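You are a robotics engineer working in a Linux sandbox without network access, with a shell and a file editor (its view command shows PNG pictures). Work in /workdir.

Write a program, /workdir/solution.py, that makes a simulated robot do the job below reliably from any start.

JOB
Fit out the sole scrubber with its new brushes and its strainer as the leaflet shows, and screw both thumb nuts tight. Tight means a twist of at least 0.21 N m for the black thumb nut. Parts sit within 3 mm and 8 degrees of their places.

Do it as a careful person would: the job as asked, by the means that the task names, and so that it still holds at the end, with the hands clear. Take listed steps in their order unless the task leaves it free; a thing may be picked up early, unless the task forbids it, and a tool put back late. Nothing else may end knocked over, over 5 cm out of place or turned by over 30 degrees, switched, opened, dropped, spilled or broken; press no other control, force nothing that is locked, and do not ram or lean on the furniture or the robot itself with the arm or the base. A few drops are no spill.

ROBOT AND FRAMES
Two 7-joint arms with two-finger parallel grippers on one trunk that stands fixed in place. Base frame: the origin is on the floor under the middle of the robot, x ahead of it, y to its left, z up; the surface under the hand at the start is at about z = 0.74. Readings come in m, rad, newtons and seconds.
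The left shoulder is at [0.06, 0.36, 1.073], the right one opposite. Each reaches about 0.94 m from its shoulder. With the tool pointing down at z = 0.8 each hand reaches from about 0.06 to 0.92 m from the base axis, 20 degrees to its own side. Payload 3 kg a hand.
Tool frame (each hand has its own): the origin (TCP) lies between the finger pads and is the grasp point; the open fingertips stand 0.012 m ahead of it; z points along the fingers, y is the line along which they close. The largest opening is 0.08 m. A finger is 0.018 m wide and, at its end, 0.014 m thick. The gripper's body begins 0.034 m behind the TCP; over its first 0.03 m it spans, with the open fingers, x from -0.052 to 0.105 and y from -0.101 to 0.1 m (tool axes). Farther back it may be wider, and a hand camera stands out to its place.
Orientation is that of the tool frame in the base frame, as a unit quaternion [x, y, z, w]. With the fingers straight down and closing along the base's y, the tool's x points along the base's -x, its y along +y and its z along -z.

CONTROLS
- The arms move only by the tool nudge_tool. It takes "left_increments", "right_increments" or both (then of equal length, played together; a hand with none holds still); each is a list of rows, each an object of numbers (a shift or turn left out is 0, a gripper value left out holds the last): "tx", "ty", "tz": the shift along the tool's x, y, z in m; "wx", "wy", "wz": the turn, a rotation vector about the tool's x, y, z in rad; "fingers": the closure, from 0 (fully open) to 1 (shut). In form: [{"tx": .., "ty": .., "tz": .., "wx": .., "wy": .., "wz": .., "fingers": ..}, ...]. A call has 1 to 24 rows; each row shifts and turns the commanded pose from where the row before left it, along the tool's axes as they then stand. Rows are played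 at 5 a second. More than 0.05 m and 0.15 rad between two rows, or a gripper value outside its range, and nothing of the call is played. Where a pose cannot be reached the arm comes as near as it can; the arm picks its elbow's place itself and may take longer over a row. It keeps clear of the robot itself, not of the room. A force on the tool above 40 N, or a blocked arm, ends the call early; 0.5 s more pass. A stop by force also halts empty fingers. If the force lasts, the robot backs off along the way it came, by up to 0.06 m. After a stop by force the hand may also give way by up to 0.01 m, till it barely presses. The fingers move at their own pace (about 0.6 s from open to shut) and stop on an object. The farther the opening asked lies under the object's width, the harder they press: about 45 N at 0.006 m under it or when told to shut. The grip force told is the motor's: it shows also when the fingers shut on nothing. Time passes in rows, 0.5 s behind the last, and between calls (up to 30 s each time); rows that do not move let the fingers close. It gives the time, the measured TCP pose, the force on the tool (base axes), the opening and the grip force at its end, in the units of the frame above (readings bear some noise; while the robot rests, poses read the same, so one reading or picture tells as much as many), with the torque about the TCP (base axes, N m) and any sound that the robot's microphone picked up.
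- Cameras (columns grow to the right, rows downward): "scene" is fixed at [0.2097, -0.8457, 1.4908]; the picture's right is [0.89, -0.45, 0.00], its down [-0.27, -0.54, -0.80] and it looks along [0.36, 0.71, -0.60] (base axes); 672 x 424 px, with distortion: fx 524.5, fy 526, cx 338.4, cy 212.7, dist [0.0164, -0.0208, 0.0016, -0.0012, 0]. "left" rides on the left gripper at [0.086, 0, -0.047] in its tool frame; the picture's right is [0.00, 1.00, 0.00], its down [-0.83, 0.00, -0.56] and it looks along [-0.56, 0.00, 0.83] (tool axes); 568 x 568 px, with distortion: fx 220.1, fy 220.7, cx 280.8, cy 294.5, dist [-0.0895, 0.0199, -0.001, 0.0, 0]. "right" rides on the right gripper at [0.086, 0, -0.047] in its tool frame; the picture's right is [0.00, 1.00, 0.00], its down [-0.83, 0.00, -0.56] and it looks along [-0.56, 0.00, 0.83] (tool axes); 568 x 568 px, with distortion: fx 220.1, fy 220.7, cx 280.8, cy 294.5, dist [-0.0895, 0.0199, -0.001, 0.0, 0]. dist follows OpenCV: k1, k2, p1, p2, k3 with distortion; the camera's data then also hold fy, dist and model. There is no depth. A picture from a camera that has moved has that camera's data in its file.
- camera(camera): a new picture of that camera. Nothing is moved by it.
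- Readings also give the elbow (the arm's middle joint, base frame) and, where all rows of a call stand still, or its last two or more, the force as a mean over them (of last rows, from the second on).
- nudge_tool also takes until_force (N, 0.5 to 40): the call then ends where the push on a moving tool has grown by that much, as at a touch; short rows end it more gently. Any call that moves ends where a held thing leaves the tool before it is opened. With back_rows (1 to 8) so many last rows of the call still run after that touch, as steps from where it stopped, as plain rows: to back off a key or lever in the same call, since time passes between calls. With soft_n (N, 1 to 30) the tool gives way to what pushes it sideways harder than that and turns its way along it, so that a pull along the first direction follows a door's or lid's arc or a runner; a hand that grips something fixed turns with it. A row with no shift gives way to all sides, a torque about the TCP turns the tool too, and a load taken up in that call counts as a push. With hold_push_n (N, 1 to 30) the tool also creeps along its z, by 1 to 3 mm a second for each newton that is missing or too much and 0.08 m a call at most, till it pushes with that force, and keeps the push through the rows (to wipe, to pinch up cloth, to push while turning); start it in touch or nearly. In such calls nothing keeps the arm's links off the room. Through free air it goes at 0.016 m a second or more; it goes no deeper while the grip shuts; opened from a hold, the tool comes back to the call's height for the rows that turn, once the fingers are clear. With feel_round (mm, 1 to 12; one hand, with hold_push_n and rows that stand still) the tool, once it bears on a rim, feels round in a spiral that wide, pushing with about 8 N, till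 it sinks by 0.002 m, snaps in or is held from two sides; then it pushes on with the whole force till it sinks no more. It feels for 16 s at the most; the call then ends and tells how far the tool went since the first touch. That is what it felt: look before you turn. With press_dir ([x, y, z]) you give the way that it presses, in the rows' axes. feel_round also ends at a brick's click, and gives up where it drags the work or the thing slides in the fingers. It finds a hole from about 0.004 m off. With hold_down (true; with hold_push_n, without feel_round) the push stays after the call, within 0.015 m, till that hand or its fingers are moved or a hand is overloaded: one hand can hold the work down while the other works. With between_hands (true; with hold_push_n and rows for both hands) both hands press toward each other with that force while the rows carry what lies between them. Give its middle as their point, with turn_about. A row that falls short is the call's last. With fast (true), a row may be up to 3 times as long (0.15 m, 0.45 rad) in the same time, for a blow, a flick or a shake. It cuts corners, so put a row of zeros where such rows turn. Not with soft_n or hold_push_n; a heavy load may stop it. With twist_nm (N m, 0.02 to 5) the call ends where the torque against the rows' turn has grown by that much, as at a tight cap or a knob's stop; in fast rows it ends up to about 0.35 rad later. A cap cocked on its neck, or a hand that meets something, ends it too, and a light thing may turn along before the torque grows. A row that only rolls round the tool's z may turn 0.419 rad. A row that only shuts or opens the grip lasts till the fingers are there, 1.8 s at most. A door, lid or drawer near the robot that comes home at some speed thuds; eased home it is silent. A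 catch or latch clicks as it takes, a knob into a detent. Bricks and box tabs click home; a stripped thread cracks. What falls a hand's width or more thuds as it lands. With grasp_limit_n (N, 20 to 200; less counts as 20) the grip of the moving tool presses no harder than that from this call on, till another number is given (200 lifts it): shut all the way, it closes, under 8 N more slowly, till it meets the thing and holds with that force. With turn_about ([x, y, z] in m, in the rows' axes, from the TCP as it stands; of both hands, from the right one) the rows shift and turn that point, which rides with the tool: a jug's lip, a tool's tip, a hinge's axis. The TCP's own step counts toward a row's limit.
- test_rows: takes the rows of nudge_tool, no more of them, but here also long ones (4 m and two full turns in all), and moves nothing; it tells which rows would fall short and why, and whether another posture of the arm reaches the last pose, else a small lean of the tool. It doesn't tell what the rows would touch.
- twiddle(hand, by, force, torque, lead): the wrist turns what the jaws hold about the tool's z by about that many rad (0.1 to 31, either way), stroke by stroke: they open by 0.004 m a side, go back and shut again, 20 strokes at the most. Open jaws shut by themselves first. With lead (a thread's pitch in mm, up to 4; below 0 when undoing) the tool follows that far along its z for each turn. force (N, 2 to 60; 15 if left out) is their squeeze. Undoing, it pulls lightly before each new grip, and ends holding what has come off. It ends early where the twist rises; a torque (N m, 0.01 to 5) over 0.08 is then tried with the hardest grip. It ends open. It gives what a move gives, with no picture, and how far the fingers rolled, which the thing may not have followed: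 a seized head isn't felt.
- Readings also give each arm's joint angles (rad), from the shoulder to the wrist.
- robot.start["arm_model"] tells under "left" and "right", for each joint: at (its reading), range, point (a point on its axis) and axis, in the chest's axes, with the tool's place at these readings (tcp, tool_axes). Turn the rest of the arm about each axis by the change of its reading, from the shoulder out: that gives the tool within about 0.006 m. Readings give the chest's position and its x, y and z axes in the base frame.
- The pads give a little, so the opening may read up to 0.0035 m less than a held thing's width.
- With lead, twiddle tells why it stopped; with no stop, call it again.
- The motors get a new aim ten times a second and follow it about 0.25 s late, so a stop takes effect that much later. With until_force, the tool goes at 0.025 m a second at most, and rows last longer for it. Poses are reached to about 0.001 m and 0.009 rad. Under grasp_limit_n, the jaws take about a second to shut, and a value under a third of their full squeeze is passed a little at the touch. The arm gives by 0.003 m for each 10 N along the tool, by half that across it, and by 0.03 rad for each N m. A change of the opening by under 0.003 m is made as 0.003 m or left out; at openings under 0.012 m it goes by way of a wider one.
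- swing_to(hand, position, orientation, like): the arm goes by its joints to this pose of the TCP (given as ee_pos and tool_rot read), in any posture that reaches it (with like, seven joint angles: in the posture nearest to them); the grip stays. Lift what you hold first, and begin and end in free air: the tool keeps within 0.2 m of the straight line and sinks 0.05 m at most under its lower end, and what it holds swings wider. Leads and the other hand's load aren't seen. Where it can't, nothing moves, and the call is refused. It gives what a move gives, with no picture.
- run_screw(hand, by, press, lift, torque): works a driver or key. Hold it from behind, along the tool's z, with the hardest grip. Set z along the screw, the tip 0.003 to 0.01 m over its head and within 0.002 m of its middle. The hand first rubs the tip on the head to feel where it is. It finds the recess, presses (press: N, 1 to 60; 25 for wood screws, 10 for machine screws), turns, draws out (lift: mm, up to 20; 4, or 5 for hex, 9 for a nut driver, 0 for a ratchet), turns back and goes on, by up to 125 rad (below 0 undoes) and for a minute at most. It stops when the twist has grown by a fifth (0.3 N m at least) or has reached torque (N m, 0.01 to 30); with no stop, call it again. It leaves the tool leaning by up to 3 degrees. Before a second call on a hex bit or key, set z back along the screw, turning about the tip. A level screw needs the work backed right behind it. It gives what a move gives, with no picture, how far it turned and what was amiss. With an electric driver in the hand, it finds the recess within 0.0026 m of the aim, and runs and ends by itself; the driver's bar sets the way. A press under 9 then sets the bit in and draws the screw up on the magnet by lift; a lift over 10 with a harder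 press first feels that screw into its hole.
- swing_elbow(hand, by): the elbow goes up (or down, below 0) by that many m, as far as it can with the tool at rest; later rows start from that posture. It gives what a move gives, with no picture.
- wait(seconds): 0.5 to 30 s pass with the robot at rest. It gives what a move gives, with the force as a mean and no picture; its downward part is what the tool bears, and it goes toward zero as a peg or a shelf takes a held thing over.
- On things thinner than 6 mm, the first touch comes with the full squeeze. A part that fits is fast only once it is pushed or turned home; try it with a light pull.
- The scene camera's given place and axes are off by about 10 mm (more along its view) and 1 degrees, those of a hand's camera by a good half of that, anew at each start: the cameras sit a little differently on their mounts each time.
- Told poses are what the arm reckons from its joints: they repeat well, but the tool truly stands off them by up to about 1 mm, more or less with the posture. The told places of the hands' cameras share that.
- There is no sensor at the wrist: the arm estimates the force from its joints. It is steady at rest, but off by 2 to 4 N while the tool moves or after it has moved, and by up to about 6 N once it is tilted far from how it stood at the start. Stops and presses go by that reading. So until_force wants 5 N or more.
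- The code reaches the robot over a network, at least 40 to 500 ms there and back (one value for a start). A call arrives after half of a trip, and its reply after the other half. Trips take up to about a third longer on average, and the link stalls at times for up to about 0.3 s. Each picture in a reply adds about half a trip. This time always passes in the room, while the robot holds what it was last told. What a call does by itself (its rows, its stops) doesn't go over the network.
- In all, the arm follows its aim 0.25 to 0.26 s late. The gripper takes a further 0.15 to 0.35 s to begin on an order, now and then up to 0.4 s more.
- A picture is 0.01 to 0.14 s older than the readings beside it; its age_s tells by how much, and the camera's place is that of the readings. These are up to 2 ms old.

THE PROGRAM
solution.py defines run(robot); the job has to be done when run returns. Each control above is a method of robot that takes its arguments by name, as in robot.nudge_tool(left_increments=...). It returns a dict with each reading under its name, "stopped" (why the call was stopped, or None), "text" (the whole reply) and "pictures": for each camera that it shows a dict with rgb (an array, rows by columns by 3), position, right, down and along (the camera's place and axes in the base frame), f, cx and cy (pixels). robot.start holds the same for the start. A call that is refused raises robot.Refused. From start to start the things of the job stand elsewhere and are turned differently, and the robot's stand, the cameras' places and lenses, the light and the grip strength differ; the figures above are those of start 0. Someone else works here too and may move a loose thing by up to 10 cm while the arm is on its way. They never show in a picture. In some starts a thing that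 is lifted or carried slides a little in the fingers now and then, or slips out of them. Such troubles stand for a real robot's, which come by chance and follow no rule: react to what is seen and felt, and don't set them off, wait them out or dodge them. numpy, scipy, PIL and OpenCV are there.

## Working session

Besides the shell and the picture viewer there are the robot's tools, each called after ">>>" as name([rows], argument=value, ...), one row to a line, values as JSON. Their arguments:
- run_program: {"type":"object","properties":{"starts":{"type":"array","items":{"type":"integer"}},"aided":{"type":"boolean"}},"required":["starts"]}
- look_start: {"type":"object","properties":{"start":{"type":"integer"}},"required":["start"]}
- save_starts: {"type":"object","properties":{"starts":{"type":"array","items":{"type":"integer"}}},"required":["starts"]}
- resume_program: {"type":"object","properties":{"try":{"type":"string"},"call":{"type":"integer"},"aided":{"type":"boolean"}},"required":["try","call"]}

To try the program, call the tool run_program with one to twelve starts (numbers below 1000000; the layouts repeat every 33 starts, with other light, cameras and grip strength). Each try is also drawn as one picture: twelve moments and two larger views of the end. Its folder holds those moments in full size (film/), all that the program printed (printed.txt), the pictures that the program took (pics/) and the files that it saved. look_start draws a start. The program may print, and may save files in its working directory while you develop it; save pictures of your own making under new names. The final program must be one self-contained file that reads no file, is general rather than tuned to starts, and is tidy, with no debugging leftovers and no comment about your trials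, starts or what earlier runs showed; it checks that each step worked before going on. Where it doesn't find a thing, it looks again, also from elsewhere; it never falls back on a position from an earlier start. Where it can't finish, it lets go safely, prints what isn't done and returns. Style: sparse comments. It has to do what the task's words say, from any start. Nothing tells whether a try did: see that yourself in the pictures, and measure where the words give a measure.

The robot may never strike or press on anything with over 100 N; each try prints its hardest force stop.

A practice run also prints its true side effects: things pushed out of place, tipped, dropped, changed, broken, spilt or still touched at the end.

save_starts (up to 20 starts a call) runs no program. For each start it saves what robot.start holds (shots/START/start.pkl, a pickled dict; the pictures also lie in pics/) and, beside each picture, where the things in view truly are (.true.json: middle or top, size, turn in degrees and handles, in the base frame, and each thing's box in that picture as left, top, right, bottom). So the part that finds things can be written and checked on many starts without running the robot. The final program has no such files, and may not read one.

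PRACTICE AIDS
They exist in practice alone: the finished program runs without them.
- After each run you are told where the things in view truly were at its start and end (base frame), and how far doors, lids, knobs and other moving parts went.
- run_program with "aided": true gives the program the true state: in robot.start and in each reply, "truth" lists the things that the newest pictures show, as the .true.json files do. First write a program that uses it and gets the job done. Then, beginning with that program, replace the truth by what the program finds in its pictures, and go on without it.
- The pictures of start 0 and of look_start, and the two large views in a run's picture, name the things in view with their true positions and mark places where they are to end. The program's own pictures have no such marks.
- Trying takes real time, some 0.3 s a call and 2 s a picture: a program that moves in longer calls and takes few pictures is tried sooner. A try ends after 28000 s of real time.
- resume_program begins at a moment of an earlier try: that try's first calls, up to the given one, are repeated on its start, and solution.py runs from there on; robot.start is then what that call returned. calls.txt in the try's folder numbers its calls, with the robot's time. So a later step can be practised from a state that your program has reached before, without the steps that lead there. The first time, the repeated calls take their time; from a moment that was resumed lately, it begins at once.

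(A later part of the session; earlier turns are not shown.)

```bash
cd /workdir && ls && wc -l src/*.py && cat src/a_base.py
```

```text
a1.py
a2.py
a3.py
a4.py
a5.py
a6.py
build.py
cal0.py
cal1.npy
dev.py
e2.py
e3.py
ed.py
ev.py
ev2.py
geo.py
lay.pkl
lay.py
leaf.py
lib0.py
m1.npy
m2.py
mkexp.py
mkres.py
mont.py
p1.py
p2.py
p3.py
p4.py
p5.py
pics
q.py
rect.py
runs
shots
sim.py
solution.py
src
src_v2
src_v3
st.py
start0
t1.py
t10.py
t11.py
t12.py
t13.py
t14.py
t15.py
t16.py
t17.py
t18.py
t2.py
t20.py
t21.py
t22.py
t23.py
t24.py
t25.py
t26.py
t27.py
t28.py
t3.py
t30.py
t31.py
t32.py
t33.py
t34.py
t35.py
t36.py
t37.py
t38.py
t4.py
t5.py
t6.py
t7.py
t8.py
t9.py
v
  386 src/a_base.py
  341 src/b_parts.py
  154 src/c_plan.py
   33 src/collect.py
  518 src/d_job.py
   40 src/dbg.py
   22 src/exp1.py
 1494 total
"""Fit out the sole scrubber as its leaflet shows and screw both thumb nuts tight.

Both hand cameras are first calibrated on the scrubber's body. Each part is then found, taken,
felt into its place and checked there before the next one is begun. A part that has moved or
fallen is sought again and, where need be, first set upright on a free spot of the table.
"""
from collections import namedtuple
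from functools import cached_property
from itertools import combinations, compress, permutations, product

import cv2
import numpy as np
from scipy.ndimage import gaussian_filter1d, map_coordinates
from scipy.optimize import least_squares, linear_sum_assignment
from scipy.spatial.transform import Rotation

MM = 0.001
UP = np.array([0.0, 0.0, 1.0])
UPRIGHT = np.eye(3)
DOWN = np.diag([-1.0, 1.0, -1.0])
CAMERA_AT = np.array([0.0855, 0.0, -0.0475])
CAMERA_AXES = np.array([[0.0, -0.8269, -0.5624], [1.0, 0.0, 0.0], [0.0, -0.5624, 0.8269]])
TABLE_Z = 0.74

# The scrubber, from the middle of its deck; x points from the drain to the back.
BODY_HALF = np.array([0.0817, 0.1243])
BODY_HEIGHT = 0.05
FOOT = 0.02
DRAIN = (-0.058, 0.0)
SLOTS = ((0.02, 0.025), (0.02, -0.025))
SPINDLES = ((0.02, 0.082), (0.02, -0.082))
SPINDLE_HEIGHT = 0.128
SHAFT_HEIGHT = 0.114
POCKET_DEPTH = 0.0105

TRAVEL_HEIGHT = 0.24
LOOK_HEIGHT = 0.1
OPEN = 0.08
FELL_SHORT = "the arm fell short"


class Mishap(Exception):
    """A try at a step that went wrong; the step can be tried again."""


class Trouble(Exception):
    """A step that cannot be finished."""


def turn(axis, angle):
    return Rotation.from_rotvec(np.multiply.outer(angle, np.eye(3)[axis])).as_matrix()


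def tool_axes(pose):
    """A pose is (x, y, z, yaw, tilt, roll); a positive tilt raises the camera's side."""
    pose = np.asarray(pose, float)
    return turn(2, pose[..., 3]) @ turn(1, pose[..., 4]) @ turn(0, pose[..., 5]) @ DOWN


def unit(v):
    return v / np.maximum(np.linalg.norm(v, axis=-1, keepdims=True), 1e-12)


def wrap(angle, period=2 * np.pi):
    return (angle + period / 2) % period - period / 2


def at_height(pose, z):
    return np.r_[pose[:2], z, pose[3:]]


def raised(pose, by):
    return pose + [0, 0, by, 0, 0, 0]


def closure(opening):
    return float(np.clip(1 - opening / OPEN, 0, 1))


class Frame:
    """An origin and a turn about the vertical; the lie tells how a fallen thing is tipped."""

    def __init__(self, x, y, z, yaw, lie=UPRIGHT):
        self.origin, self.yaw, self.lie = np.array([x, y, z], float), yaw, lie
        self.axes = turn(2, yaw) @ lie

    def moved(self, shift, swing=0.0):
        return Frame(*(self.origin + shift), self.yaw + swing, self.lie)

    def to_world(self, points):
        return np.asarray(points, float) @ self.axes.T + self.origin

    def to_local(self, points):
        return (np.asarray(points, float) - self.origin) @ self.axes


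class View:
    """A hand camera's picture with its pose, corrected by the mount's calibration."""

    def __init__(self, picture, mount, hand_open=True):
        self.rgb, self.hand_open = picture["rgb"].astype(np.float32), hand_open
        self.focal = np.array([picture["f"], picture.get("fy", picture["f"])])
        self.centre = np.array([picture["cx"], picture["cy"]])
        self.dist = np.array(picture.get("dist", np.zeros(5)), float)
        u, _, vt = np.linalg.svd(np.array([picture[k] for k in ("right", "down", "along")]).T)
        self.told_axes, self.told_at = u @ vt, np.array(picture["position"], float)
        self.tool = self.told_axes @ CAMERA_AXES.T
        self.tcp = self.told_at - self.tool @ CAMERA_AT
        self.set_mount(mount)

    def set_mount(self, mount):
        self.at = self.told_at + self.told_axes @ mount[:3]
        self.axes = self.told_axes @ Rotation.from_rotvec(mount[3:6]).as_matrix()

    @cached_property
    def edges(self):
        return edge_field(np.log(self.rgb + 30), 0.02)

    @cached_property
    def red_edges(self):
        r, g, b = np.moveaxis(cv2.GaussianBlur(self.rgb, (0, 0), 0.6), -1, 0)
        return edge_field(np.clip((r - g) / (r + g + 20), 0, 0.4), 0.025)

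    def project(self, points):
        c = (np.asarray(points, float) - self.at) @ self.axes
        depth = np.maximum(c[..., 2], 1e-4)
        x, y = np.clip(c[..., 0] / depth, -3, 3), np.clip(c[..., 1] / depth, -3, 3)
        k1, k2, p1, p2, k3 = self.dist
        r = x * x + y * y
        gain = 1 + r * (k1 + r * (k2 + r * k3))
        return np.stack([x * gain + 2 * p1 * x * y + p2 * (r + 2 * x * x),
                         y * gain + 2 * p2 * x * y + p1 * (r + 2 * y * y)], -1) * self.focal + self.centre

    def on_plane(self, pixels, z):
        flat = ((np.asarray(pixels, float) - self.centre) / self.focal).reshape(-1, 1, 2)
        flat = cv2.undistortPointsIter(flat, np.eye(3), self.dist, None, None, (3, 30, 1e-8))[:, 0]
        rays = np.c_[flat, np.ones(len(flat))] @ self.axes.T
        return self.at + rays * ((z - self.at[2]) / np.minimum(rays[:, 2], -1e-3))[:, None]

    def inside(self, pixels, border=3):
        size = np.array(self.rgb.shape[1::-1])
        return ((pixels > border) & (pixels < size - 1 - border)).all(-1)

    def clear_of_hand(self, points):
        """Whether the line of sight to the points passes in front of the fingers or between them."""
        rays = (np.asarray(points, float) - self.at) @ self.tool
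        eye = (self.at - self.tcp) @ self.tool
        crossing = eye + rays * (0.012 - eye[0]) / np.minimum(rays[..., :1], -1e-6)
        between = self.hand_open & (np.abs(crossing[..., 1]) < 0.028) & (crossing[..., 2] > -0.022)
        return between | (crossing[..., 2] > 0.015)

    def sees(self, points):
        return self.inside(self.project(points)) & self.clear_of_hand(points)


def edge_field(image, floor):
    """Per pixel: the edge's doubled direction (cosine, sine) and its strength, all up to 1."""
    gy, gx = np.gradient(np.atleast_3d(cv2.GaussianBlur(image, (0, 0), 0.7)), axis=(0, 1))
    field = np.dstack([(gx * gx - gy * gy).mean(2), (2 * gx * gy).mean(2), (gx * gx + gy * gy).mean(2)])
    return field / (cv2.dilate(field[..., 2], np.ones((3, 3))) + floor ** 2)[..., None]


def sample(image, pixels):
    flat = np.asarray(pixels, np.float32).reshape(-1, 2)
    rows = len(flat) // 1024 + 1
    grid = np.zeros((rows * 1024, 2), np.float32)
    grid[:len(flat)] = flat
    values = cv2.remap(image, grid.reshape(rows, 1024, 2), None, cv2.INTER_LINEAR,
                       borderMode=cv2.BORDER_REPLICATE)
    return values.reshape(rows * 1024, -1)[:len(flat)].reshape(np.shape(pixels)[:-1] + image.shape[2:])


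class Arm:
    """One arm with its camera; keeps track of the commanded pose."""

    def __init__(self, robot, name):
        self.robot, self.name = robot, name
        self.side = 1 if name == "left" else -1
        self.reply = robot.start
        self.mount = np.zeros(6)
        self.shoulder = np.array(robot.start["chest position"]) + robot.start["arm_model"][name]["point"][0]
        self.pose = self.measured()
        self.home, self.home_joints = self.pose, self.read("joint angles")
        self.body = None

    def read(self, what):
        return np.array(self.reply[f"{self.name}_{what}"], float)

    @property
    def table(self):
        return self.body.origin[2] - BODY_HEIGHT

    @property
    def gap(self):
        return float(self.read("finger_gap"))

    @property
    def holding(self):
        return self.gap > 0.006 and self.read("grasp_force") > 6

    def measured(self):
        axes = Rotation.from_quat(self.read("tool_rot")).as_matrix() @ DOWN
        yaw, tilt, roll = Rotation.from_matrix(axes).as_euler("ZYX")
        position = self.read("ee_pos")
        expected = self.bearing(position) + self.side * self.read("joint angles")[6]
        return np.r_[position, expected + wrap(yaw - expected), tilt, roll]

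    def bearing(self, position):
        offset = np.asarray(position)[..., :2] - self.shoulder[:2]
        return np.arctan2(offset[..., 1], offset[..., 0])

    @staticmethod
    def rows(poses):
        axes = tool_axes(poses)
        shifts = np.einsum("nij,ni->nj", axes[:-1], np.diff(poses[:, :3], axis=0))
        turns = Rotation.from_matrix(axes[:-1].transpose(0, 2, 1) @ axes[1:]).as_rotvec()
        return [dict(zip(("tx", "ty", "tz", "wx", "wy", "wz"), map(float, row))) for row in np.c_[shifts, turns]]

    def move(self, *waypoints, step=0.04, opening=None, **options):
        """Go through the waypoints; returns why the arm stopped early, or None."""
        poses = [self.pose]
        for goal in map(np.asarray, waypoints):
            way = goal - poses[-1]
            count = int(np.ceil(max(np.linalg.norm(way[:3]) / step, np.abs(way[3:]).sum() / 0.135) - 1e-3))
            poses += list(np.linspace(poses[-1], goal, count + 1)[1:])
        if len(poses) == 1:
            poses.append(self.pose)
        if step > 0.015:
            poses.insert(1, 0.7 * poses[0] + 0.3 * poses[1])
            poses.insert(-1, 0.3 * poses[-2] + 0.7 * poses[-1])
        poses = np.array(poses)
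        rows = self.rows(poses)
        if opening is not None:
            rows[0]["fingers"] = closure(opening)
        for first in range(0, len(rows), 24):
            self.reply = self.robot.nudge_tool(**{f"{self.name}_increments": rows[first:first + 24]}, **options)
            self.pose = poses[min(first + 24, len(rows))]
            error = self.measured() - self.pose
            if self.reply["stopped"] or np.linalg.norm(error[:3]) > 0.004 or np.linalg.norm(error[3:]) > 0.03:
                self.pose = self.measured()
                return self.reply["stopped"] or FELL_SHORT
            if "until_force" not in options:
                self.pose = self.pose + 0.25 * error
        return None

    def settle(self, pose):
        """Go to a pose nearby and take out what the joints' friction leaves over."""
        for _ in range(5):
            stopped = self.move(pose, step=0.01)
            error = self.measured() - pose
            if stopped or np.linalg.norm(error * [1, 1, 0, 0.04, 0, 0]) < 0.00055:
                break
            self.pose = pose + 0.7 * error

    def swing_home(self):
        """Take up the first posture again; the elbow wanders over many moves."""
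        orientation = Rotation.from_matrix(tool_axes(self.home)).as_quat()
        try:
            self.reply = self.robot.swing_to(hand=self.name, position=self.home[:3].tolist(),
                                             orientation=orientation.tolist(), like=self.home_joints.tolist())
        except self.robot.Refused:
#D            log('  swing refused')
            return
        self.pose = self.measured()

    def fingers(self, opening):
        self.reply = self.robot.nudge_tool(**{f"{self.name}_increments": [{"fingers": closure(opening)}]})

    def rest(self):
        self.reply = self.robot.wait(seconds=0.5)

    def look(self):
        self.rest()
        return View(self.robot.camera(camera=self.name)["pictures"][self.name], self.mount, self.gap > OPEN - 0.004)


# ---------------------------------------------------------------- the scrubber's body

def green_mask(view):
    r, g, b = np.moveaxis(cv2.GaussianBlur(view.rgb, (0, 0), 1.0), -1, 0)
    return (g > 1.2 * r + 4) & (g > 0.95 * b)


def long_axis(points):
    x, y = np.linalg.eigh(np.cov(points.T))[1][:, 1]
    return np.arctan2(y, x)


def rough_body(views):
    """The middle of the largest green patch that has the deck's size, or None."""
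    found = []
    for view in views:
        count, labels, stats, _ = cv2.connectedComponentsWithStats(green_mask(view).astype(np.uint8))
        for label in 1 + np.argsort(-stats[1:, 4])[:3]:
            pixels = np.argwhere(labels == label)[::3, ::-1]
            points = view.on_plane(pixels, TABLE_Z + 0.8 * BODY_HEIGHT)[:, :2]
            box = cv2.minAreaRect(points.astype(np.float32))
            misfit = np.abs(np.sort(box[1]) - 2 * BODY_HALF - 0.015).sum()
            if misfit < 0.09:
                found.append((misfit, *box[0], wrap(long_axis(cv2.boxPoints(box)) - np.pi / 2, np.pi)))
    if not found:
        return None
    _, x, y, yaw = min(found)
    return Frame(x, y, TABLE_Z + BODY_HEIGHT, yaw)


def deck_outline(view, body):
    """Points on those edges of the deck that stand against the table, with their outward normals."""
    eye = body.to_local(view.at)
    points, normals = [], []
    for axis in (0, 1):
        for sign in (-1, 1):
            if sign * eye[axis] < BODY_HALF[axis] - 0.008:
                edge = np.zeros((32, 3))
                edge[:, axis] = sign * BODY_HALF[axis]
                edge[:, 1 - axis] = np.linspace(-0.9, 0.9, 32) * BODY_HALF[1 - axis]
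                points.append(edge)
                normals.append(np.tile(sign * np.eye(3)[axis], (32, 1)))
    return np.concatenate(points), np.concatenate(normals)


def find_edges(view, channel, points, normals, reach, least):
    """Where the channel falls most steeply along each level normal: (found, pixels, image normals)."""
    pixels = view.project(points)
    along = unit(view.project(points + MM * np.cross(UP, normals)) - pixels)
    across = along[:, ::-1] * [1, -1]
    across *= np.sign(((view.project(points + MM * normals) - pixels) * across).sum(1))[:, None]
    steps = np.arange(-reach, reach + 0.01, 0.25)
    line = pixels[:, None] + across[:, None] * steps[:, None]
    profile = np.mean([map_coordinates(channel, (line + k * along[:, None]).T[::-1], order=1, mode="nearest").T
                       for k in (-1.5, -0.5, 0.5, 1.5)], 0)
    fall = -4 * gaussian_filter1d(profile, 4, axis=1, order=1, mode="nearest")
    k, n = fall[:, 1:-1].argmax(1) + 1, np.arange(len(points))
    before, peak, after = fall[n, k - 1], fall[n, k], fall[n, k + 1]
    offset = steps[k] + 0.125 * np.clip((before - after) / np.minimum(before - 2 * peak + after, -1e-9), -1, 1)
    found = (peak > least) & (np.abs(steps[k]) < reach - 0.5) & view.sees(points)
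    return found, pixels + across * offset[:, None], across


def deck_edges(view, body, reach):
    points, normals = deck_outline(view, body)
    r, g, b = np.moveaxis(view.rgb, -1, 0)
    green = g - r - np.maximum(b - g, 0)
    found, pixels, across = find_edges(view, green, body.to_world(points), normals @ body.axes.T, reach, 4.0)
    return points[found], pixels[found], across[found]


def calibrate(views, body, deck_z=None):
    """Fit the camera's mount and the body's place to the deck's outline in all views."""
    x = np.r_[np.zeros(6), body.origin, body.yaw, 0.0]
    height, leeway = (body.origin[2], 0.01) if deck_z is None else (deck_z, 0.0001)

    def residuals(x, edges):
        frame, out = Frame(*x[6:10]), []
        for view, (points, pixels, across) in zip(views, edges):
            view.set_mount(x[:6])
            out.append(((view.project(frame.to_world(points)) - pixels) * across).sum(1) + x[10])
        return np.concatenate(out)

    def priors(x):
        return np.r_[x[:3] / 0.05, x[3:6] / 0.1, np.full(9, (x[8] - height) / leeway / 10), x[10]]

    for reach in (32, 20, 10, 5, 4):
        for view in views:
            view.set_mount(x[:6])
        edges = [deck_edges(view, Frame(*x[6:10]), reach) for view in views]
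        x = least_squares(lambda x: np.r_[residuals(x, edges), priors(x)], x, loss="soft_l1", f_scale=0.3,
                          x_scale="jac", max_nfev=40).x
    misses = np.abs(residuals(x, edges))
    good = (misses < 0.8).sum() > 50 * len(views) and np.median(misses) < 0.4
    return x[:6], Frame(*x[6:10]), good


def refit_body(view, body):
    """The body's place as this one view shows it, which takes out the arm's error in this posture."""
    x = np.zeros(3)

    def moved(x):
        return body.moved([x[0], x[1], 0], x[2])

    for reach in (6, 3):
        points, pixels, across = deck_edges(view, moved(x), reach)
        x = least_squares(lambda x: np.r_[((view.project(moved(x).to_world(points)) - pixels) * across).sum(1),
                                          x / [0.002, 0.002, 0.01]],
                          x, loss="cauchy", f_scale=0.4, x_scale=[0.001, 0.001, 0.01]).x
    return moved(x)
```

```bash
cd /workdir && cat src/b_parts.py
```

```text
# ---------------------------------------------------------------- shapes

class Solid:
    """An upright prism whose ground plan is a rectangle grown by a radius."""

    def __init__(self, radius, bottom, top, half=(0.0, 0.0), frame=Frame(0, 0, 0, 0)):
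        self.radius, self.bottom, self.top, self.half, self.frame = radius, bottom, top, np.array(half), frame
        self.highest = frame.origin[2] + top

    def at(self, frame):
        return Solid(self.radius, self.bottom, self.top, self.half, frame)

    def distance(self, points):
        p = self.frame.to_local(points)
        dx, dy = np.abs(p[..., 0]) - self.half[0], np.abs(p[..., 1]) - self.half[1]
        return corner(corner(dx, dy) - self.radius, np.maximum(p[..., 2] - self.top, self.bottom - p[..., 2]))

    def rim(self, z):
        """Points round the prism at that height, with their tangents."""
        if not self.half.any():
            angle = np.linspace(0, 2 * np.pi, 16 if self.radius < 0.01 else 32, endpoint=False)
            normals = np.c_[np.cos(angle), np.sin(angle), 0 * angle]
            return self.radius * normals + z * UP, np.cross(UP, normals)
        points, tangents = [], []
        for axis, sign in product((0, 1), (-1, 1)):
            middle, along = sign * np.eye(3)[axis] * (self.half[axis] + self.radius), np.eye(3)[1 - axis]
            for share in np.linspace(-0.9, 0.9, 12):
                points.append(middle + along * share * self.half[1 - axis] + z * UP)
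                tangents.append(along)
        return np.array(points), np.array(tangents)


class Leaflet:
    """The board behind the scrubber; it leans back from the middle of its lower edge."""
    HALF_WIDTH, LENGTH, LEAN = 0.21, 0.3, 0.47

    def __init__(self, frame):
        self.frame, self.highest = frame, frame.origin[2] + self.LENGTH

    def distance(self, points):
        x, y, z = np.moveaxis(self.frame.to_local(points), -1, 0)
        steepest = self.LEAN - 0.05
        front = z * np.sin(steepest) - x * np.cos(steepest)
        return corner(corner(front, z - self.LENGTH * np.cos(steepest)), np.abs(y) - self.HALF_WIDTH) - 0.002


def corner(a, b):
    """The distance from the meet of two square-standing half spaces, given the distance from each."""
    return np.hypot(np.maximum(a, 0), np.maximum(b, 0)) + np.minimum(np.maximum(a, b), 0)


def foot(body):
    return Solid(0, -BODY_HEIGHT, 0.008 - BODY_HEIGHT, BODY_HALF + [0, FOOT], body)


def hidden(points, eye, solids, depth=0.2, steps=40):
    rays = points[..., None, :] + unit(eye - points)[..., None, :] * np.linspace(0, depth, steps + 1)[1:, None]
    return np.min([solid.distance(rays) for solid in solids] + [np.ones(rays.shape[:-1])], 0).min(-1) < -0.0003


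class Kind:
    """A sort of part, measured in mm from the middle of its underside.

    Sections are (radius, bottom, top), the widest first. The tint is its colour over the table's;
    on a patchy part it changes much with the view. The leans are the angles in degrees at which it
    can come to rest after a fall. A blind bore shows on the underside only; a fuzzy outline is faint.
    """

    def __init__(self, name, sections, grip_height, width, tint, leans, bore=6.5, blind=False, half=(0, 0),
                 patchy=False, fuzzy=False):
        self.name, self.grip_height, self.width = name, grip_height * MM, width * MM
        self.tint, self.patchy, self.fuzzy, self.round = np.array(tint), patchy, fuzzy, not any(half)
        self.falls = [turn(int(self.round), np.radians(lean)) for lean in leans]
        self.reversible = 180 not in leans
        self.solids = [Solid(*np.multiply(section, MM), np.multiply(half, MM)) for section in sections]
        self.height = max(solid.top for solid in self.solids)
        widest = self.solids[0]
        self.radius = widest.radius + np.hypot(*widest.half)
        self.hull = Solid(widest.radius, 0, self.height, widest.half)
        self.waist = (widest.bottom + widest.top) / 2 if self.round else self.height / 2
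        rims = [widest.rim(widest.bottom), widest.rim(widest.top)]
        rims += [solid.rim(solid.top if solid.top > widest.top else solid.bottom) for solid in self.solids[1:]]
        ends = (0,) if blind else (0, self.height)
        rims += [Solid(bore * MM, 0, 0).rim(z) for z in ends if bore]
        self.points, self.tangents = (np.concatenate(column) for column in zip(*rims))
        self.face = widest.rim(widest.top)[0] * [0.75, 0.75, 1]

    def flanks(self, eye):
        """Points on the lines where a round part's wall turns away from the eye."""
        side = unit(np.cross(UP, eye))
        return np.array([sign * solid.radius * side + z * UP for solid in self.solids for sign in (-1, 1)
                         for z in np.arange(solid.bottom + MM, solid.top, 0.002)])


RING = [(28, 0, 19), (13, 19, 20)]
STRAINER = Kind("strainer", [(15, 0, 10), (6.7, 10, 28)], 25.5, 13, (0.58, 0.55, 0.62), (90, 115, 180),
                bore=0, patchy=True)
STRIP = Kind("red strip brush", [(2.7, 1.2, 13.3), (0, 13.3, 33)], 31, 29.2, (0.5, 0.18, 0.17), (-94, 94, 180),
             bore=0, half=(47, 12), patchy=True)
DISC = Kind("splash disc", [(28, 0, 3), (12.5, 3, 14)], 16.5, 24.6, (0.67, 0.72, 0.85), (180,))
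BLACK_RING = Kind("black ring", RING, 14, 56, (0.16, 0.15, 0.18), (90,), fuzzy=True)
BLUE_RING = Kind("blue ring", RING, 14, 56, (0.2, 0.36, 0.8), (90,), fuzzy=True)
WHITE_RING = Kind("white ring", RING, 14, 56, (0.86, 0.89, 0.99), (90,), fuzzy=True)
SPACER = Kind("spacer", [(12, 0, 14)], 14, 23, (1.1, 0.77, 0.36), (90,))
FLANGE = Kind("clamp flange", [(20, 0, 8.5), (16, 8.5, 12)], 13.5, 38.2, (0.85, 0.72, 0.85), (90, 180), patchy=True)
NUT = Kind("thumb nut", [(16, 4.5, 19.2), (9.5, 0, 4.5)], 17, 30.7, (0.3, 0.3, 0.34), (90, 180), bore=4.5, blind=True)
ON_END = turn(1, np.radians(94))
STACK = (DISC, BLACK_RING, SPACER, BLUE_RING, SPACER, WHITE_RING, FLANGE, NUT)


class Part:
    """A part where it lies. A fallen strip is righted in two grips, by way of standing on its end."""

    def __init__(self, kind, frame):
        self.kind, self.frame = kind, frame
        self.hull = kind.hull.at(frame)
        self.middle = frame.to_world(kind.height / 2 * UP)
        self.upright = frame.lie is UPRIGHT
        self.on_side = abs(frame.lie[2, 2]) < 0.7
        self.any_yaw = kind.round and not self.on_side
        self.needs_upending = kind is STRIP and not self.upright and frame.lie is not ON_END
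        self.width = kind.width if self.upright else np.ptp(kind.points @ frame.lie[1])
        self.spot = at_height(self.middle, frame.origin[2] + (kind.points @ frame.lie[2]).min() * (not self.upright))
        self.on_deck = self.spot[2] > TABLE_Z + BODY_HEIGHT / 2


def resting(kind, spot, yaw=0.0, lie=UPRIGHT):
    """The part as it rests with its middle over the spot."""
    x, y, _ = spot - turn(2, yaw) @ lie @ UP * kind.height / 2
    lowest = 0.0 if lie is UPRIGHT else (kind.points @ lie[2]).min()
    return Part(kind, Frame(x, y, spot[2] - lowest, yaw, lie))


# ---------------------------------------------------------------- finding things

LEAST_SCORE = 0.2


def grid(reach, step):
    steps = np.arange(-reach, reach + step / 2, step)
    return np.array([(x, y, 0) for x, y in product(steps, steps)])


def edge_votes(view, field, points, tangents, shifts):
    """How well the picture's edges run along the given ones, for each shift and point."""
    along = unit(view.project(points + MM * tangents) - view.project(points))
    wanted = np.c_[along[:, 1] ** 2 - along[:, 0] ** 2, -2 * along[:, 0] * along[:, 1]]
    return (sample(field, view.project(points + shifts[:, None]))[..., :2] * wanted).sum(-1)


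def mean_vote(part, view, points, tangents, shifts, screens):
    """A strip's bristles are all edges, so only its red silhouette counts."""
    kind, frame, eye = part.kind, part.frame, part.frame.to_local(view.at)
    shown = ~hidden(points, eye, kind.solids, 0.03, 12)
    if kind is STRIP:
        shown &= ~hidden(points, eye, kind.solids, -0.03, 12)
    points, tangents = frame.to_world(points[shown]), tangents[shown] @ frame.axes.T
    shown = view.sees(points) & ~hidden(points, view.at, screens)
    if 2 * shown.sum() <= len(shown):
        return None
    field = view.red_edges if kind is STRIP else view.edges
    return edge_votes(view, field, points[shown], tangents[shown], shifts).mean(-1)


def edge_match(part, view, shifts, screens):
    """The score for each shift, or None. Seen edge-on, rims match any straight line, so the flanks must too."""
    kind = part.kind
    rims = mean_vote(part, view, kind.points, kind.tangents, shifts, screens)
    if rims is None or not (kind.round and part.on_side):
        return rims
    points = kind.flanks(part.frame.to_local(view.at))
    flanks = mean_vote(part, view, points, np.broadcast_to(UP, points.shape), shifts, screens)
    return None if flanks is None else np.minimum(0.7 * rims + 0.3 * flanks, 0.3 * rims + 0.7 * flanks)


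def search(part, views, screens, reach, step, swing=0.0):
    """The best match of the part's edges near where it is thought to be: (score, part)."""
    best, shifts = (0.0, part), grid(reach, step)
    turns = 0 if part.any_yaw else int(np.ceil(swing * part.kind.radius / step / 1.5))
    for angle in np.linspace(-swing, swing, 2 * turns + 1) * (turns > 0):
        arm = part.middle - part.frame.origin
        turned = Part(part.kind, part.frame.moved(arm - turn(2, angle) @ arm, angle))
        scores = [s for s in (edge_match(turned, view, shifts, screens) for view in views) if s is not None]
        if scores and np.mean(scores, 0).max() > best[0]:
            scores = np.mean(scores, 0)
            best = scores.max(), Part(part.kind, turned.frame.moved(shifts[scores.argmax()]))
    return best


def colour_match(part, views):
    kind = part.kind
    face = part.frame.to_world(kind.face)
    around = part.middle + Solid(kind.radius + 0.014, 0, 0).rim(-kind.height / 2)[0]
    tints = [np.median(sample(v.rgb, v.project(face)), 0) / (np.median(sample(v.rgb, v.project(around)), 0) + 1)
             for v in views]
    off = np.log((np.median(tints, 0) + 0.1) / (kind.tint + 0.1))
    bright, hue = (0.9, 0.45) if kind.patchy or part.on_side else (0.5, 0.3)
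    return np.exp(-0.5 * (off.mean() / bright) ** 2 - 0.5 * ((off - off.mean()) ** 2).sum() / hue ** 2)


def locate(part, views, screens, reach, swing=0.15):
    """Fit the part to the views, from coarse to fine: (score, part)."""
    lever = part.kind.radius
    for level in ((reach, 0.002, swing), (0.003, 0.0007, 0.0025 / lever), (0.0008, 0.0002, 0.0006 / lever)):
        score, part = search(part, views, screens, *level)
        if score < 0.1:
            return 0.0, part
    return score * (1 if part.on_deck else colour_match(part, views)), part


def locate_fallen(part, views, screens):
    """Fit the part in each of the ways it can lie after a fall, and return the best fit."""
    kind = part.kind
    lies = [UPRIGHT, *kind.falls] + [ON_END] * (part.frame.lie is ON_END)
    fits = [locate(resting(kind, part.spot, part.frame.yaw, lie), views, screens, 0.016, np.pi if kind.round else 0.15)
            for lie in lies]
#D    DEBUG['fits'] = fits
    return max(fits, key=lambda fit: fit[0] * (1.1 if fit[1].upright else 1))


def nearest_views(views, spot, deck, count=4):
    point = spot + 0.012 * UP
    usable = [v for v in views if v.sees(point) and not hidden(point, v.at, [deck])]
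    return sorted(usable, key=lambda v: np.linalg.norm(v.at - point) ** 2 / (v.at - point)[2])[:count]


def find_leaflet(views, body):
    side, up = np.eye(3)[1], turn(1, Leaflet.LEAN) @ UP
    share, half = np.linspace(0.05, 0.95, 12)[:, None], Leaflet.HALF_WIDTH * side
    points = np.r_[share * half, -share * half, half + 0.2 * share * up, 0.2 * share * up - half]
    tangents = np.repeat([side, up], 24, 0)
    outside = points + 0.02 * np.repeat([-np.eye(3)[0], -np.eye(3)[0], side, -side], 12, 0)
    frame = Frame(*body.to_world([0.27, 0, -BODY_HEIGHT]), body.yaw)
    for blur, reach, step, swing in ((4, 0.16, 0.01, 0.16), (1.5, 0.012, 0.003, 0.04)):
        fields = [cv2.GaussianBlur(view.edges, (0, 0), blur) for view in views]
        shifts, found = grid(reach, step), []
        for yaw in frame.yaw + np.linspace(-swing, swing, 9):
            turned, votes = Frame(*frame.origin, yaw), []
            for view, field in zip(views, fields):
                shown = view.sees(turned.to_world(points))
                on, off = (edge_votes(view, field, turned.to_world(p[shown]), tangents[shown] @ turned.axes.T, shifts)
                           for p in (points, outside))
                votes.append(on - np.abs(off))
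            scores = np.concatenate(votes, 1).mean(1)
            found.append((scores.max(), *(frame.origin + shifts[scores.argmax()]), yaw))
        score, frame = max(found)[0], Frame(*max(found)[1:])
    return Leaflet(frame) if score > 0.15 else None


def plan_view(views, z, deck):
    """The table from above, merged from all views: (points, edge strength, colour)."""
    x, y = np.meshgrid(np.arange(0.28, 1.04, 0.003), np.arange(-0.675, 0.675, 0.003), indexing="ij")
    points = np.stack([x, y, np.full_like(x, z)], -1)
    total, weights = 0, 1e-9
    for view in views:
        rays, pixels = view.at - points, view.project(points)
        weight = view.sees(points) * (rays[..., 2] / (rays * rays).sum(-1)) ** 3
        if z < deck.frame.origin[2]:
            weight *= deck.distance(points + rays * ((deck.frame.origin[2] - z) / rays[..., 2:])) > 0.003
        strength = cv2.GaussianBlur(sample(view.edges[..., 2], pixels), (0, 0), 2.0)
        total = total + weight[..., None] * np.log(np.dstack([strength + 0.02, sample(view.rgb, pixels) + 10]))
        weights = weights + weight
    merged = np.exp(total / weights[..., None]) * (weights > 1e-3)[..., None]
    return points, merged[..., 0].astype(np.float32), merged[..., 1:]


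def table_top(strength):
    """The hull of the large plain areas, which leaves out the table's edges and the floor."""
    plain = strength < np.percentile(strength, 60) + 0.05
    _, labels, stats, _ = cv2.connectedComponentsWithStats(plain.astype(np.uint8))
    large = plain & (stats[labels, 4] > 0.1 * plain.size)
    hull = cv2.convexHull(np.argwhere(large if large.any() else plain)[:, ::-1])
    return cv2.fillConvexPoly(np.zeros(plain.shape), hull, 1) > 0


def likely_parts(views, kinds, deck, known):
    """A guess wherever something of a kind's size lies on the table, apart from the known things."""
    points, strength, colour = plan_view(views, deck.frame.origin[2] - BODY_HEIGHT + 0.012, deck)
    points = points - 0.012 * UP
    free = np.min([thing.distance(points) for thing in known], 0) > 0.008
    free &= table_top(strength)
    strength = (strength - cv2.morphologyEx(strength, cv2.MORPH_OPEN, np.ones((33, 33)))) * free
    for kind in dict.fromkeys(kind for kind in kinds if kind.round):
        blobs = cv2.GaussianBlur(strength, (0, 0), 0.5 * kind.radius / 0.003)
        peaks = free & (blobs == cv2.dilate(blobs, np.ones((7, 7)))) & (blobs > 0.06)
        yield from (resting(kind, spot) for spot in points[peaks])
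    if STRIP in kinds:
        red = free & (colour[..., 0] > 1.8 * colour[..., 1]) & (colour[..., 2] < 1.3 * colour[..., 1])
        count, labels = cv2.connectedComponents(red.astype(np.uint8))
        for blob in (points[labels == label] for label in range(1, count)):
            if 150 < len(blob) < 1200:
                yield resting(STRIP, blob.mean(0), long_axis(blob[:, :2]))


def parts_on_deck(views, kinds, deck, known):
    """A guess wherever no view shows the deck's green, apart from the known things."""
    x, y = np.meshgrid(*(np.arange(0.003 - half, half - 0.002, 0.003) for half in BODY_HALF))
    points = deck.frame.to_world(np.stack([x, y, 0 * x], -1))
    covered = np.min([thing.distance(points) for thing in known], 0) > 0.003
    for view in views:
        covered &= ~view.sees(points) | (sample(green_mask(view).astype(np.float32), view.project(points)) < 0.5)
    count, labels = cv2.connectedComponents(cv2.morphologyEx(covered.astype(np.uint8), cv2.MORPH_OPEN, np.ones((2, 2))))
    blobs = [points[labels == label] for label in range(1, count)]
#D    DEBUG['covered'] = covered
    return [resting(kind, blob.mean(0), long_axis(blob[:, :2])) for blob in blobs if len(blob) > 12 for kind in kinds]


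def find_parts(views, kinds, upset, earlier, fixtures):
    """One part for each of the kinds, as far as seen; for the upset kinds, candidates in any lie."""
    deck, *known = fixtures
    guesses = [*earlier, *likely_parts(views, kinds, deck, known)]
    found = [locate(part, nearest_views(views, part.spot, deck), [deck], 0.022) for part in guesses]
    others = [part for part in share_out(apart(found, known), kinds) if part.kind not in upset]
    known += [part.hull for part in others]
    guesses = [*(part for part in earlier if part.kind in upset), *likely_parts(views, upset, deck, known),
               *parts_on_deck(views, upset, deck, known)]
    found = [locate_fallen(part, nearest_views(views, part.spot, deck), [deck]) for part in guesses]
    return others + share_out(apart(found, known), 6 * upset, 0.6 * LEAST_SCORE)


def apart(found, things):
    return [(score, part) for score, part in found
            if min(thing.distance(part.spot + 0.005 * UP) for thing in things) > 0.005]


def share_out(found, kinds, least=LEAST_SCORE):
    """Give each kind its own spot so that the scores add up to the most."""
    spots = []
    for score, part in sorted(found, key=lambda item: -item[0]):
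        for spot in spots:
            if next(iter(spot.values()))[1].hull.distance(part.middle) < 0.008:
                spot.setdefault(part.kind, (score, part))
                break
        else:
            spots.append({part.kind: (score, part)})
    scores = np.array([[spot.get(kind, [0])[0] for spot in spots] for kind in kinds]).reshape(len(kinds), len(spots))
    pairs = zip(*linear_sum_assignment(scores, maximize=True))
#D    DEBUG['spots'] = spots; DEBUG['found'] = found
    return [spots[j][kinds[i]][1] for i, j in pairs if scores[i, j] > least]
```

```bash
cd /workdir && cat src/c_plan.py
```

```text
# ---------------------------------------------------------------- choosing grasps

FOREARM, UPPER_ARM, STRETCH, FOLDED = 0.393, 0.327, 0.717, 0.215
WRIST_BACK, WRIST_ASIDE = 0.207, 0.088
TWIST_RANGE = (-3.3, 1.75)
YAWS = np.radians(np.arange(-230, 231, 10))
TILTS = np.radians(np.arange(-35, 56, 2.5))
SETTING_TILTS = np.radians(np.arange(-55, 71, 2.5))
# Round the wrist: back along the forearm, inward along the wrist's axis, radius.
WRIST_BALLS = np.array([(0, 0, 0.052), (0, 0.04, 0.05), (0, 0.08, 0.05), (-0.04, 0, 0.05), (0.05, 0.08, 0.045),
                        (0.1, 0.07, 0.045), (0.15, 0.05, 0.05), (0.2, 0.02, 0.06)])


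def hand_balls(opening):
    """Balls (x, y, z, radius) that fill the fingers, the gripper and its camera, in the tool frame."""
    balls = [(x, side * (opening / 2 + y), z, 0.004) for x, side in product((-0.005, 0.005), (-1, 1))
             for y, z in ((0.004, 0.008), (0.01, 0.008), (0.011, 0.0), (0.013, -0.008), (0.018, -0.018))]
    for y, z in product(np.linspace(-0.093, 0.093, 17), (-0.045, -0.066, -0.09)):
        bulge = 0.009 + 0.2 * (1 - abs(y) / 0.1) * (-0.034 - z)
        balls += [(bulge, y, z, 0.012), (-bulge, y, z, 0.012)]
    balls += [(0.091, y, -0.064, 0.016) for y in (-0.015, 0.015)]
    balls += [(0.07, 0, -0.08, 0.02), (0.045, 0, -0.095, 0.02)]
    balls += [(-0.043, y, -0.051, 0.011) for y in (-0.01, 0.01)]
    balls += [(-0.045, y, -0.13, 0.03) for y in (-0.045, 0, 0.045)]
    balls += [(0, 0, z, 0.048) for z in (-0.14, -0.18, -0.22)]
    return np.array(balls)


def wrist(arm, poses):
    """The wrist's middle, the way back along the forearm and the wrist's axis, with the elbow up."""
    fingers = tool_axes(poses)[..., 2]
    top = poses[..., :3] - WRIST_BACK * fingers
    back, aside = unit(arm.shoulder - top), turn(2, arm.bearing(poses))[..., 1]
    for _ in range(2):
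        axis = np.cross(fingers, back)
        axis = -unit(axis + aside * np.maximum(0.1 - (axis * aside).sum(-1, keepdims=True), 0))
        middle = top + WRIST_ASIDE * np.cross(fingers, axis)
        span, line = np.linalg.norm(arm.shoulder - middle, axis=-1, keepdims=True), unit(arm.shoulder - middle)
        bend = np.arccos(np.clip((FOREARM ** 2 + span ** 2 - UPPER_ARM ** 2) / (2 * FOREARM * span), -1, 1)) + 0.2
        back = np.cos(bend) * line + np.sin(bend) * unit(UP - line * line[..., 2:])
    return middle, back, arm.side * axis


def stretch(arm, poses):
    return np.linalg.norm(wrist(arm, poses)[0] - arm.shoulder, axis=-1)


def within_reach(arm, pose):
    pose = np.array(pose, float)
    for _ in range(3):
        pose[:2] += max(stretch(arm, pose) - STRETCH + 0.005, 0) * unit(arm.shoulder[:2] - pose[:2])
    return pose


def clearances(arm, poses, opening, obstacles, targets=()):
    """For each pose, how far the hand, wrist and forearm stay from each obstacle, each target and the table.

    The fingers may come as near to the last two as they like. The straighter the wrist, the farther
    it swings aside with the elbow, so the wider it is taken to be.
    """
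    hand, axes = hand_balls(opening), tool_axes(poses)
    middle, back, inward = (v[:, None] for v in wrist(arm, poses))
    bend = np.linalg.norm(np.cross(axes[:, None, :, 2], back), axis=-1, keepdims=True)
    swing = 0.02 * (1 / np.maximum(bend, 0.3) - 1) * np.sign(WRIST_BALLS[:, 1:2] - 0.04)
    centres = np.concatenate([poses[:, None, :3] + hand[:, :3] @ axes.transpose(0, 2, 1),
                              middle + WRIST_BALLS[:, :1] * back + (WRIST_BALLS[:, 1:2] + swing) * inward], 1)
    radii = np.r_[hand[:, 3], WRIST_BALLS[:, 2]]
    room = np.ones((len(poses), len(obstacles) + len(targets) + 1))
    for k, obstacle in enumerate(obstacles):
        near = obstacle.distance(poses[:, :3]) < (0.25 if obstacle.highest < arm.table + 0.06 else 0.5)
        room[near, k] = (obstacle.distance(centres[near]) - radii).min(1)
    centres, radii = centres[:, radii > 0.01], radii[radii > 0.01]
    for k, target in enumerate(targets, len(obstacles)):
        room[:, k] = (target.distance(centres) - radii).min(1)
    room[:, -1] = (centres[..., 2] - radii - arm.table).min(1)
    return room


def excess(value, scale):
    return (np.maximum(value, 0) / scale) ** 2


def pose_costs(arm, poses, opening, obstacles, targets=()):
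    """What speaks against each pose; infinite where it is out of reach or touches something."""
    flat = poses.reshape(-1, 6)
    twist = arm.side * (flat[:, 3] - arm.bearing(flat))
    span = np.maximum(stretch(arm, flat), stretch(arm, raised(flat, LOOK_HEIGHT)))
    middle, back, _ = wrist(arm, flat)
    fingers, (outward, aside, _) = tool_axes(flat)[..., 2], turn(2, arm.bearing(flat)).transpose(2, 0, 1)
    bend = (np.cross(fingers, back) * aside).sum(1)
    lean = np.maximum((fingers * outward).sum(1), np.abs((fingers * aside).sum(1)))
    fit = ((span < STRETCH) & (np.linalg.norm((middle - arm.shoulder)[:, :2], axis=1) > FOLDED) & (bend > -0.2)
           & (lean < 0.85) & (twist > TWIST_RANGE[0]) & (twist < TWIST_RANGE[1]))
    room = np.zeros((len(flat), len(obstacles) + len(targets) + 1))
    room[fit] = clearances(arm, flat[fit], opening, obstacles, targets)
    costs = (3 * excess(0.016 - room, 0.01).sum(1) + excess(0.005 - room, 0.001).sum(1) + excess(span - 0.68, 0.025)
             + excess(0.1 - bend, 0.15) + 0.1 * twist ** 2 + flat[:, 3:] ** 2 @ [0.3, 8, 60])
#D    DEBUG['room'] = room
    return np.where(room.min(1) > 0.0015, costs, np.inf).reshape(poses.shape[:-1])


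def view_blocked(poses, part, things):
    near = [thing for thing in things if thing.distance(part.middle) < 0.1]
    return hidden(part.middle, poses[..., :3] + tool_axes(poses) @ CAMERA_AT, near, 0.15, 25)


def exact_grasps(kind):
    """Rows of (offset along the part, tilt, roll) that hold a part well enough to fit it."""
    offsets = [0.0] if kind.round else np.linspace(-0.036, 0.036, 13)
    return np.array(list(product(offsets, [0.0] if kind is NUT else TILTS[::2], [0.0])))


def rough_grasps(part):
    """Rows as above that will do for moving a part on the table."""
    if part.kind is STRIP and part.frame.lie is not ON_END:
        offsets = np.linspace(-0.036, 0.036, 7)
    else:
        offsets = np.linspace(-1, 1, 3) * (0.007 if part.on_side else part.kind.radius / 4)
    rolls = 0.14 * (np.arange(-1, 2) if part.any_yaw else np.arange(-2, 3))
    return np.array(list(product(offsets, TILTS, rolls)))


def grip_poses(part, grasps):
    """For each grasp, the tool's poses at every yaw that the part allows."""
    kind, frame = part.kind, part.frame
    yaws = YAWS if part.any_yaw else wrap(frame.yaw, np.pi) + np.pi * np.arange(-1, 2)
    offset, tilt, roll, yaw = np.broadcast_arrays(*grasps.T[..., None], yaws)
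    x, y, z = frame.to_world(kind.grip_height * UP) if part.upright else frame.to_world(kind.waist * UP) + 0.004 * UP
    z = np.maximum(z + 0.02 * (frame.lie is ON_END),
                   part.spot[2] + 0.0135 + (part.width / 2 + 0.02) * np.abs(np.sin(roll)))
    tips = 0.012 * (np.cos(tilt) - 1) + 0.009 * np.abs(np.sin(tilt))
    return np.stack([x + offset * np.cos(yaw), y + offset * np.sin(yaw), z + tips, yaw, tilt, roll], -1)


def setting_down(part, pick):
    """The tilt that best sets the part upright once it is taken so, without letting it fall far.

    Returns (cost, the tool's pose at no yaw with the part's middle over a spot at the origin).
    """
    kind, grip = part.kind, tool_axes(pick * [0, 0, 0, 1, 1, 0])
    tilts = pick[4:5] if part.upright else SETTING_TILTS
    attitudes = turn(1, tilts) @ DOWN
    heights = attitudes[:, 2]
    upness = heights @ (part.frame.axes[:, 0 if part.needs_upending else 2] @ grip)
    lean = np.arccos(np.clip(np.abs(upness) if kind.reversible or part.needs_upending else upness, -1, 1))
    standing = -(heights @ ((part.frame.to_world(kind.points) - pick[:3]) @ grip).T).min(1)
    hand = hand_balls(OPEN)
    lowest = np.maximum(standing, (hand[:, 3] + 0.002 - heights @ hand[:, :3].T).max(1))
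    costs = (lean / 0.15) ** 2 + (lowest - standing) / 0.0015 + 3 * tilts ** 2
    k = costs.argmin()
    x, y, _ = attitudes[k] @ ((pick[:3] - part.middle) @ grip)
    return costs[k], np.array([x, y, lowest[k], 0, tilts[k], 0])
```

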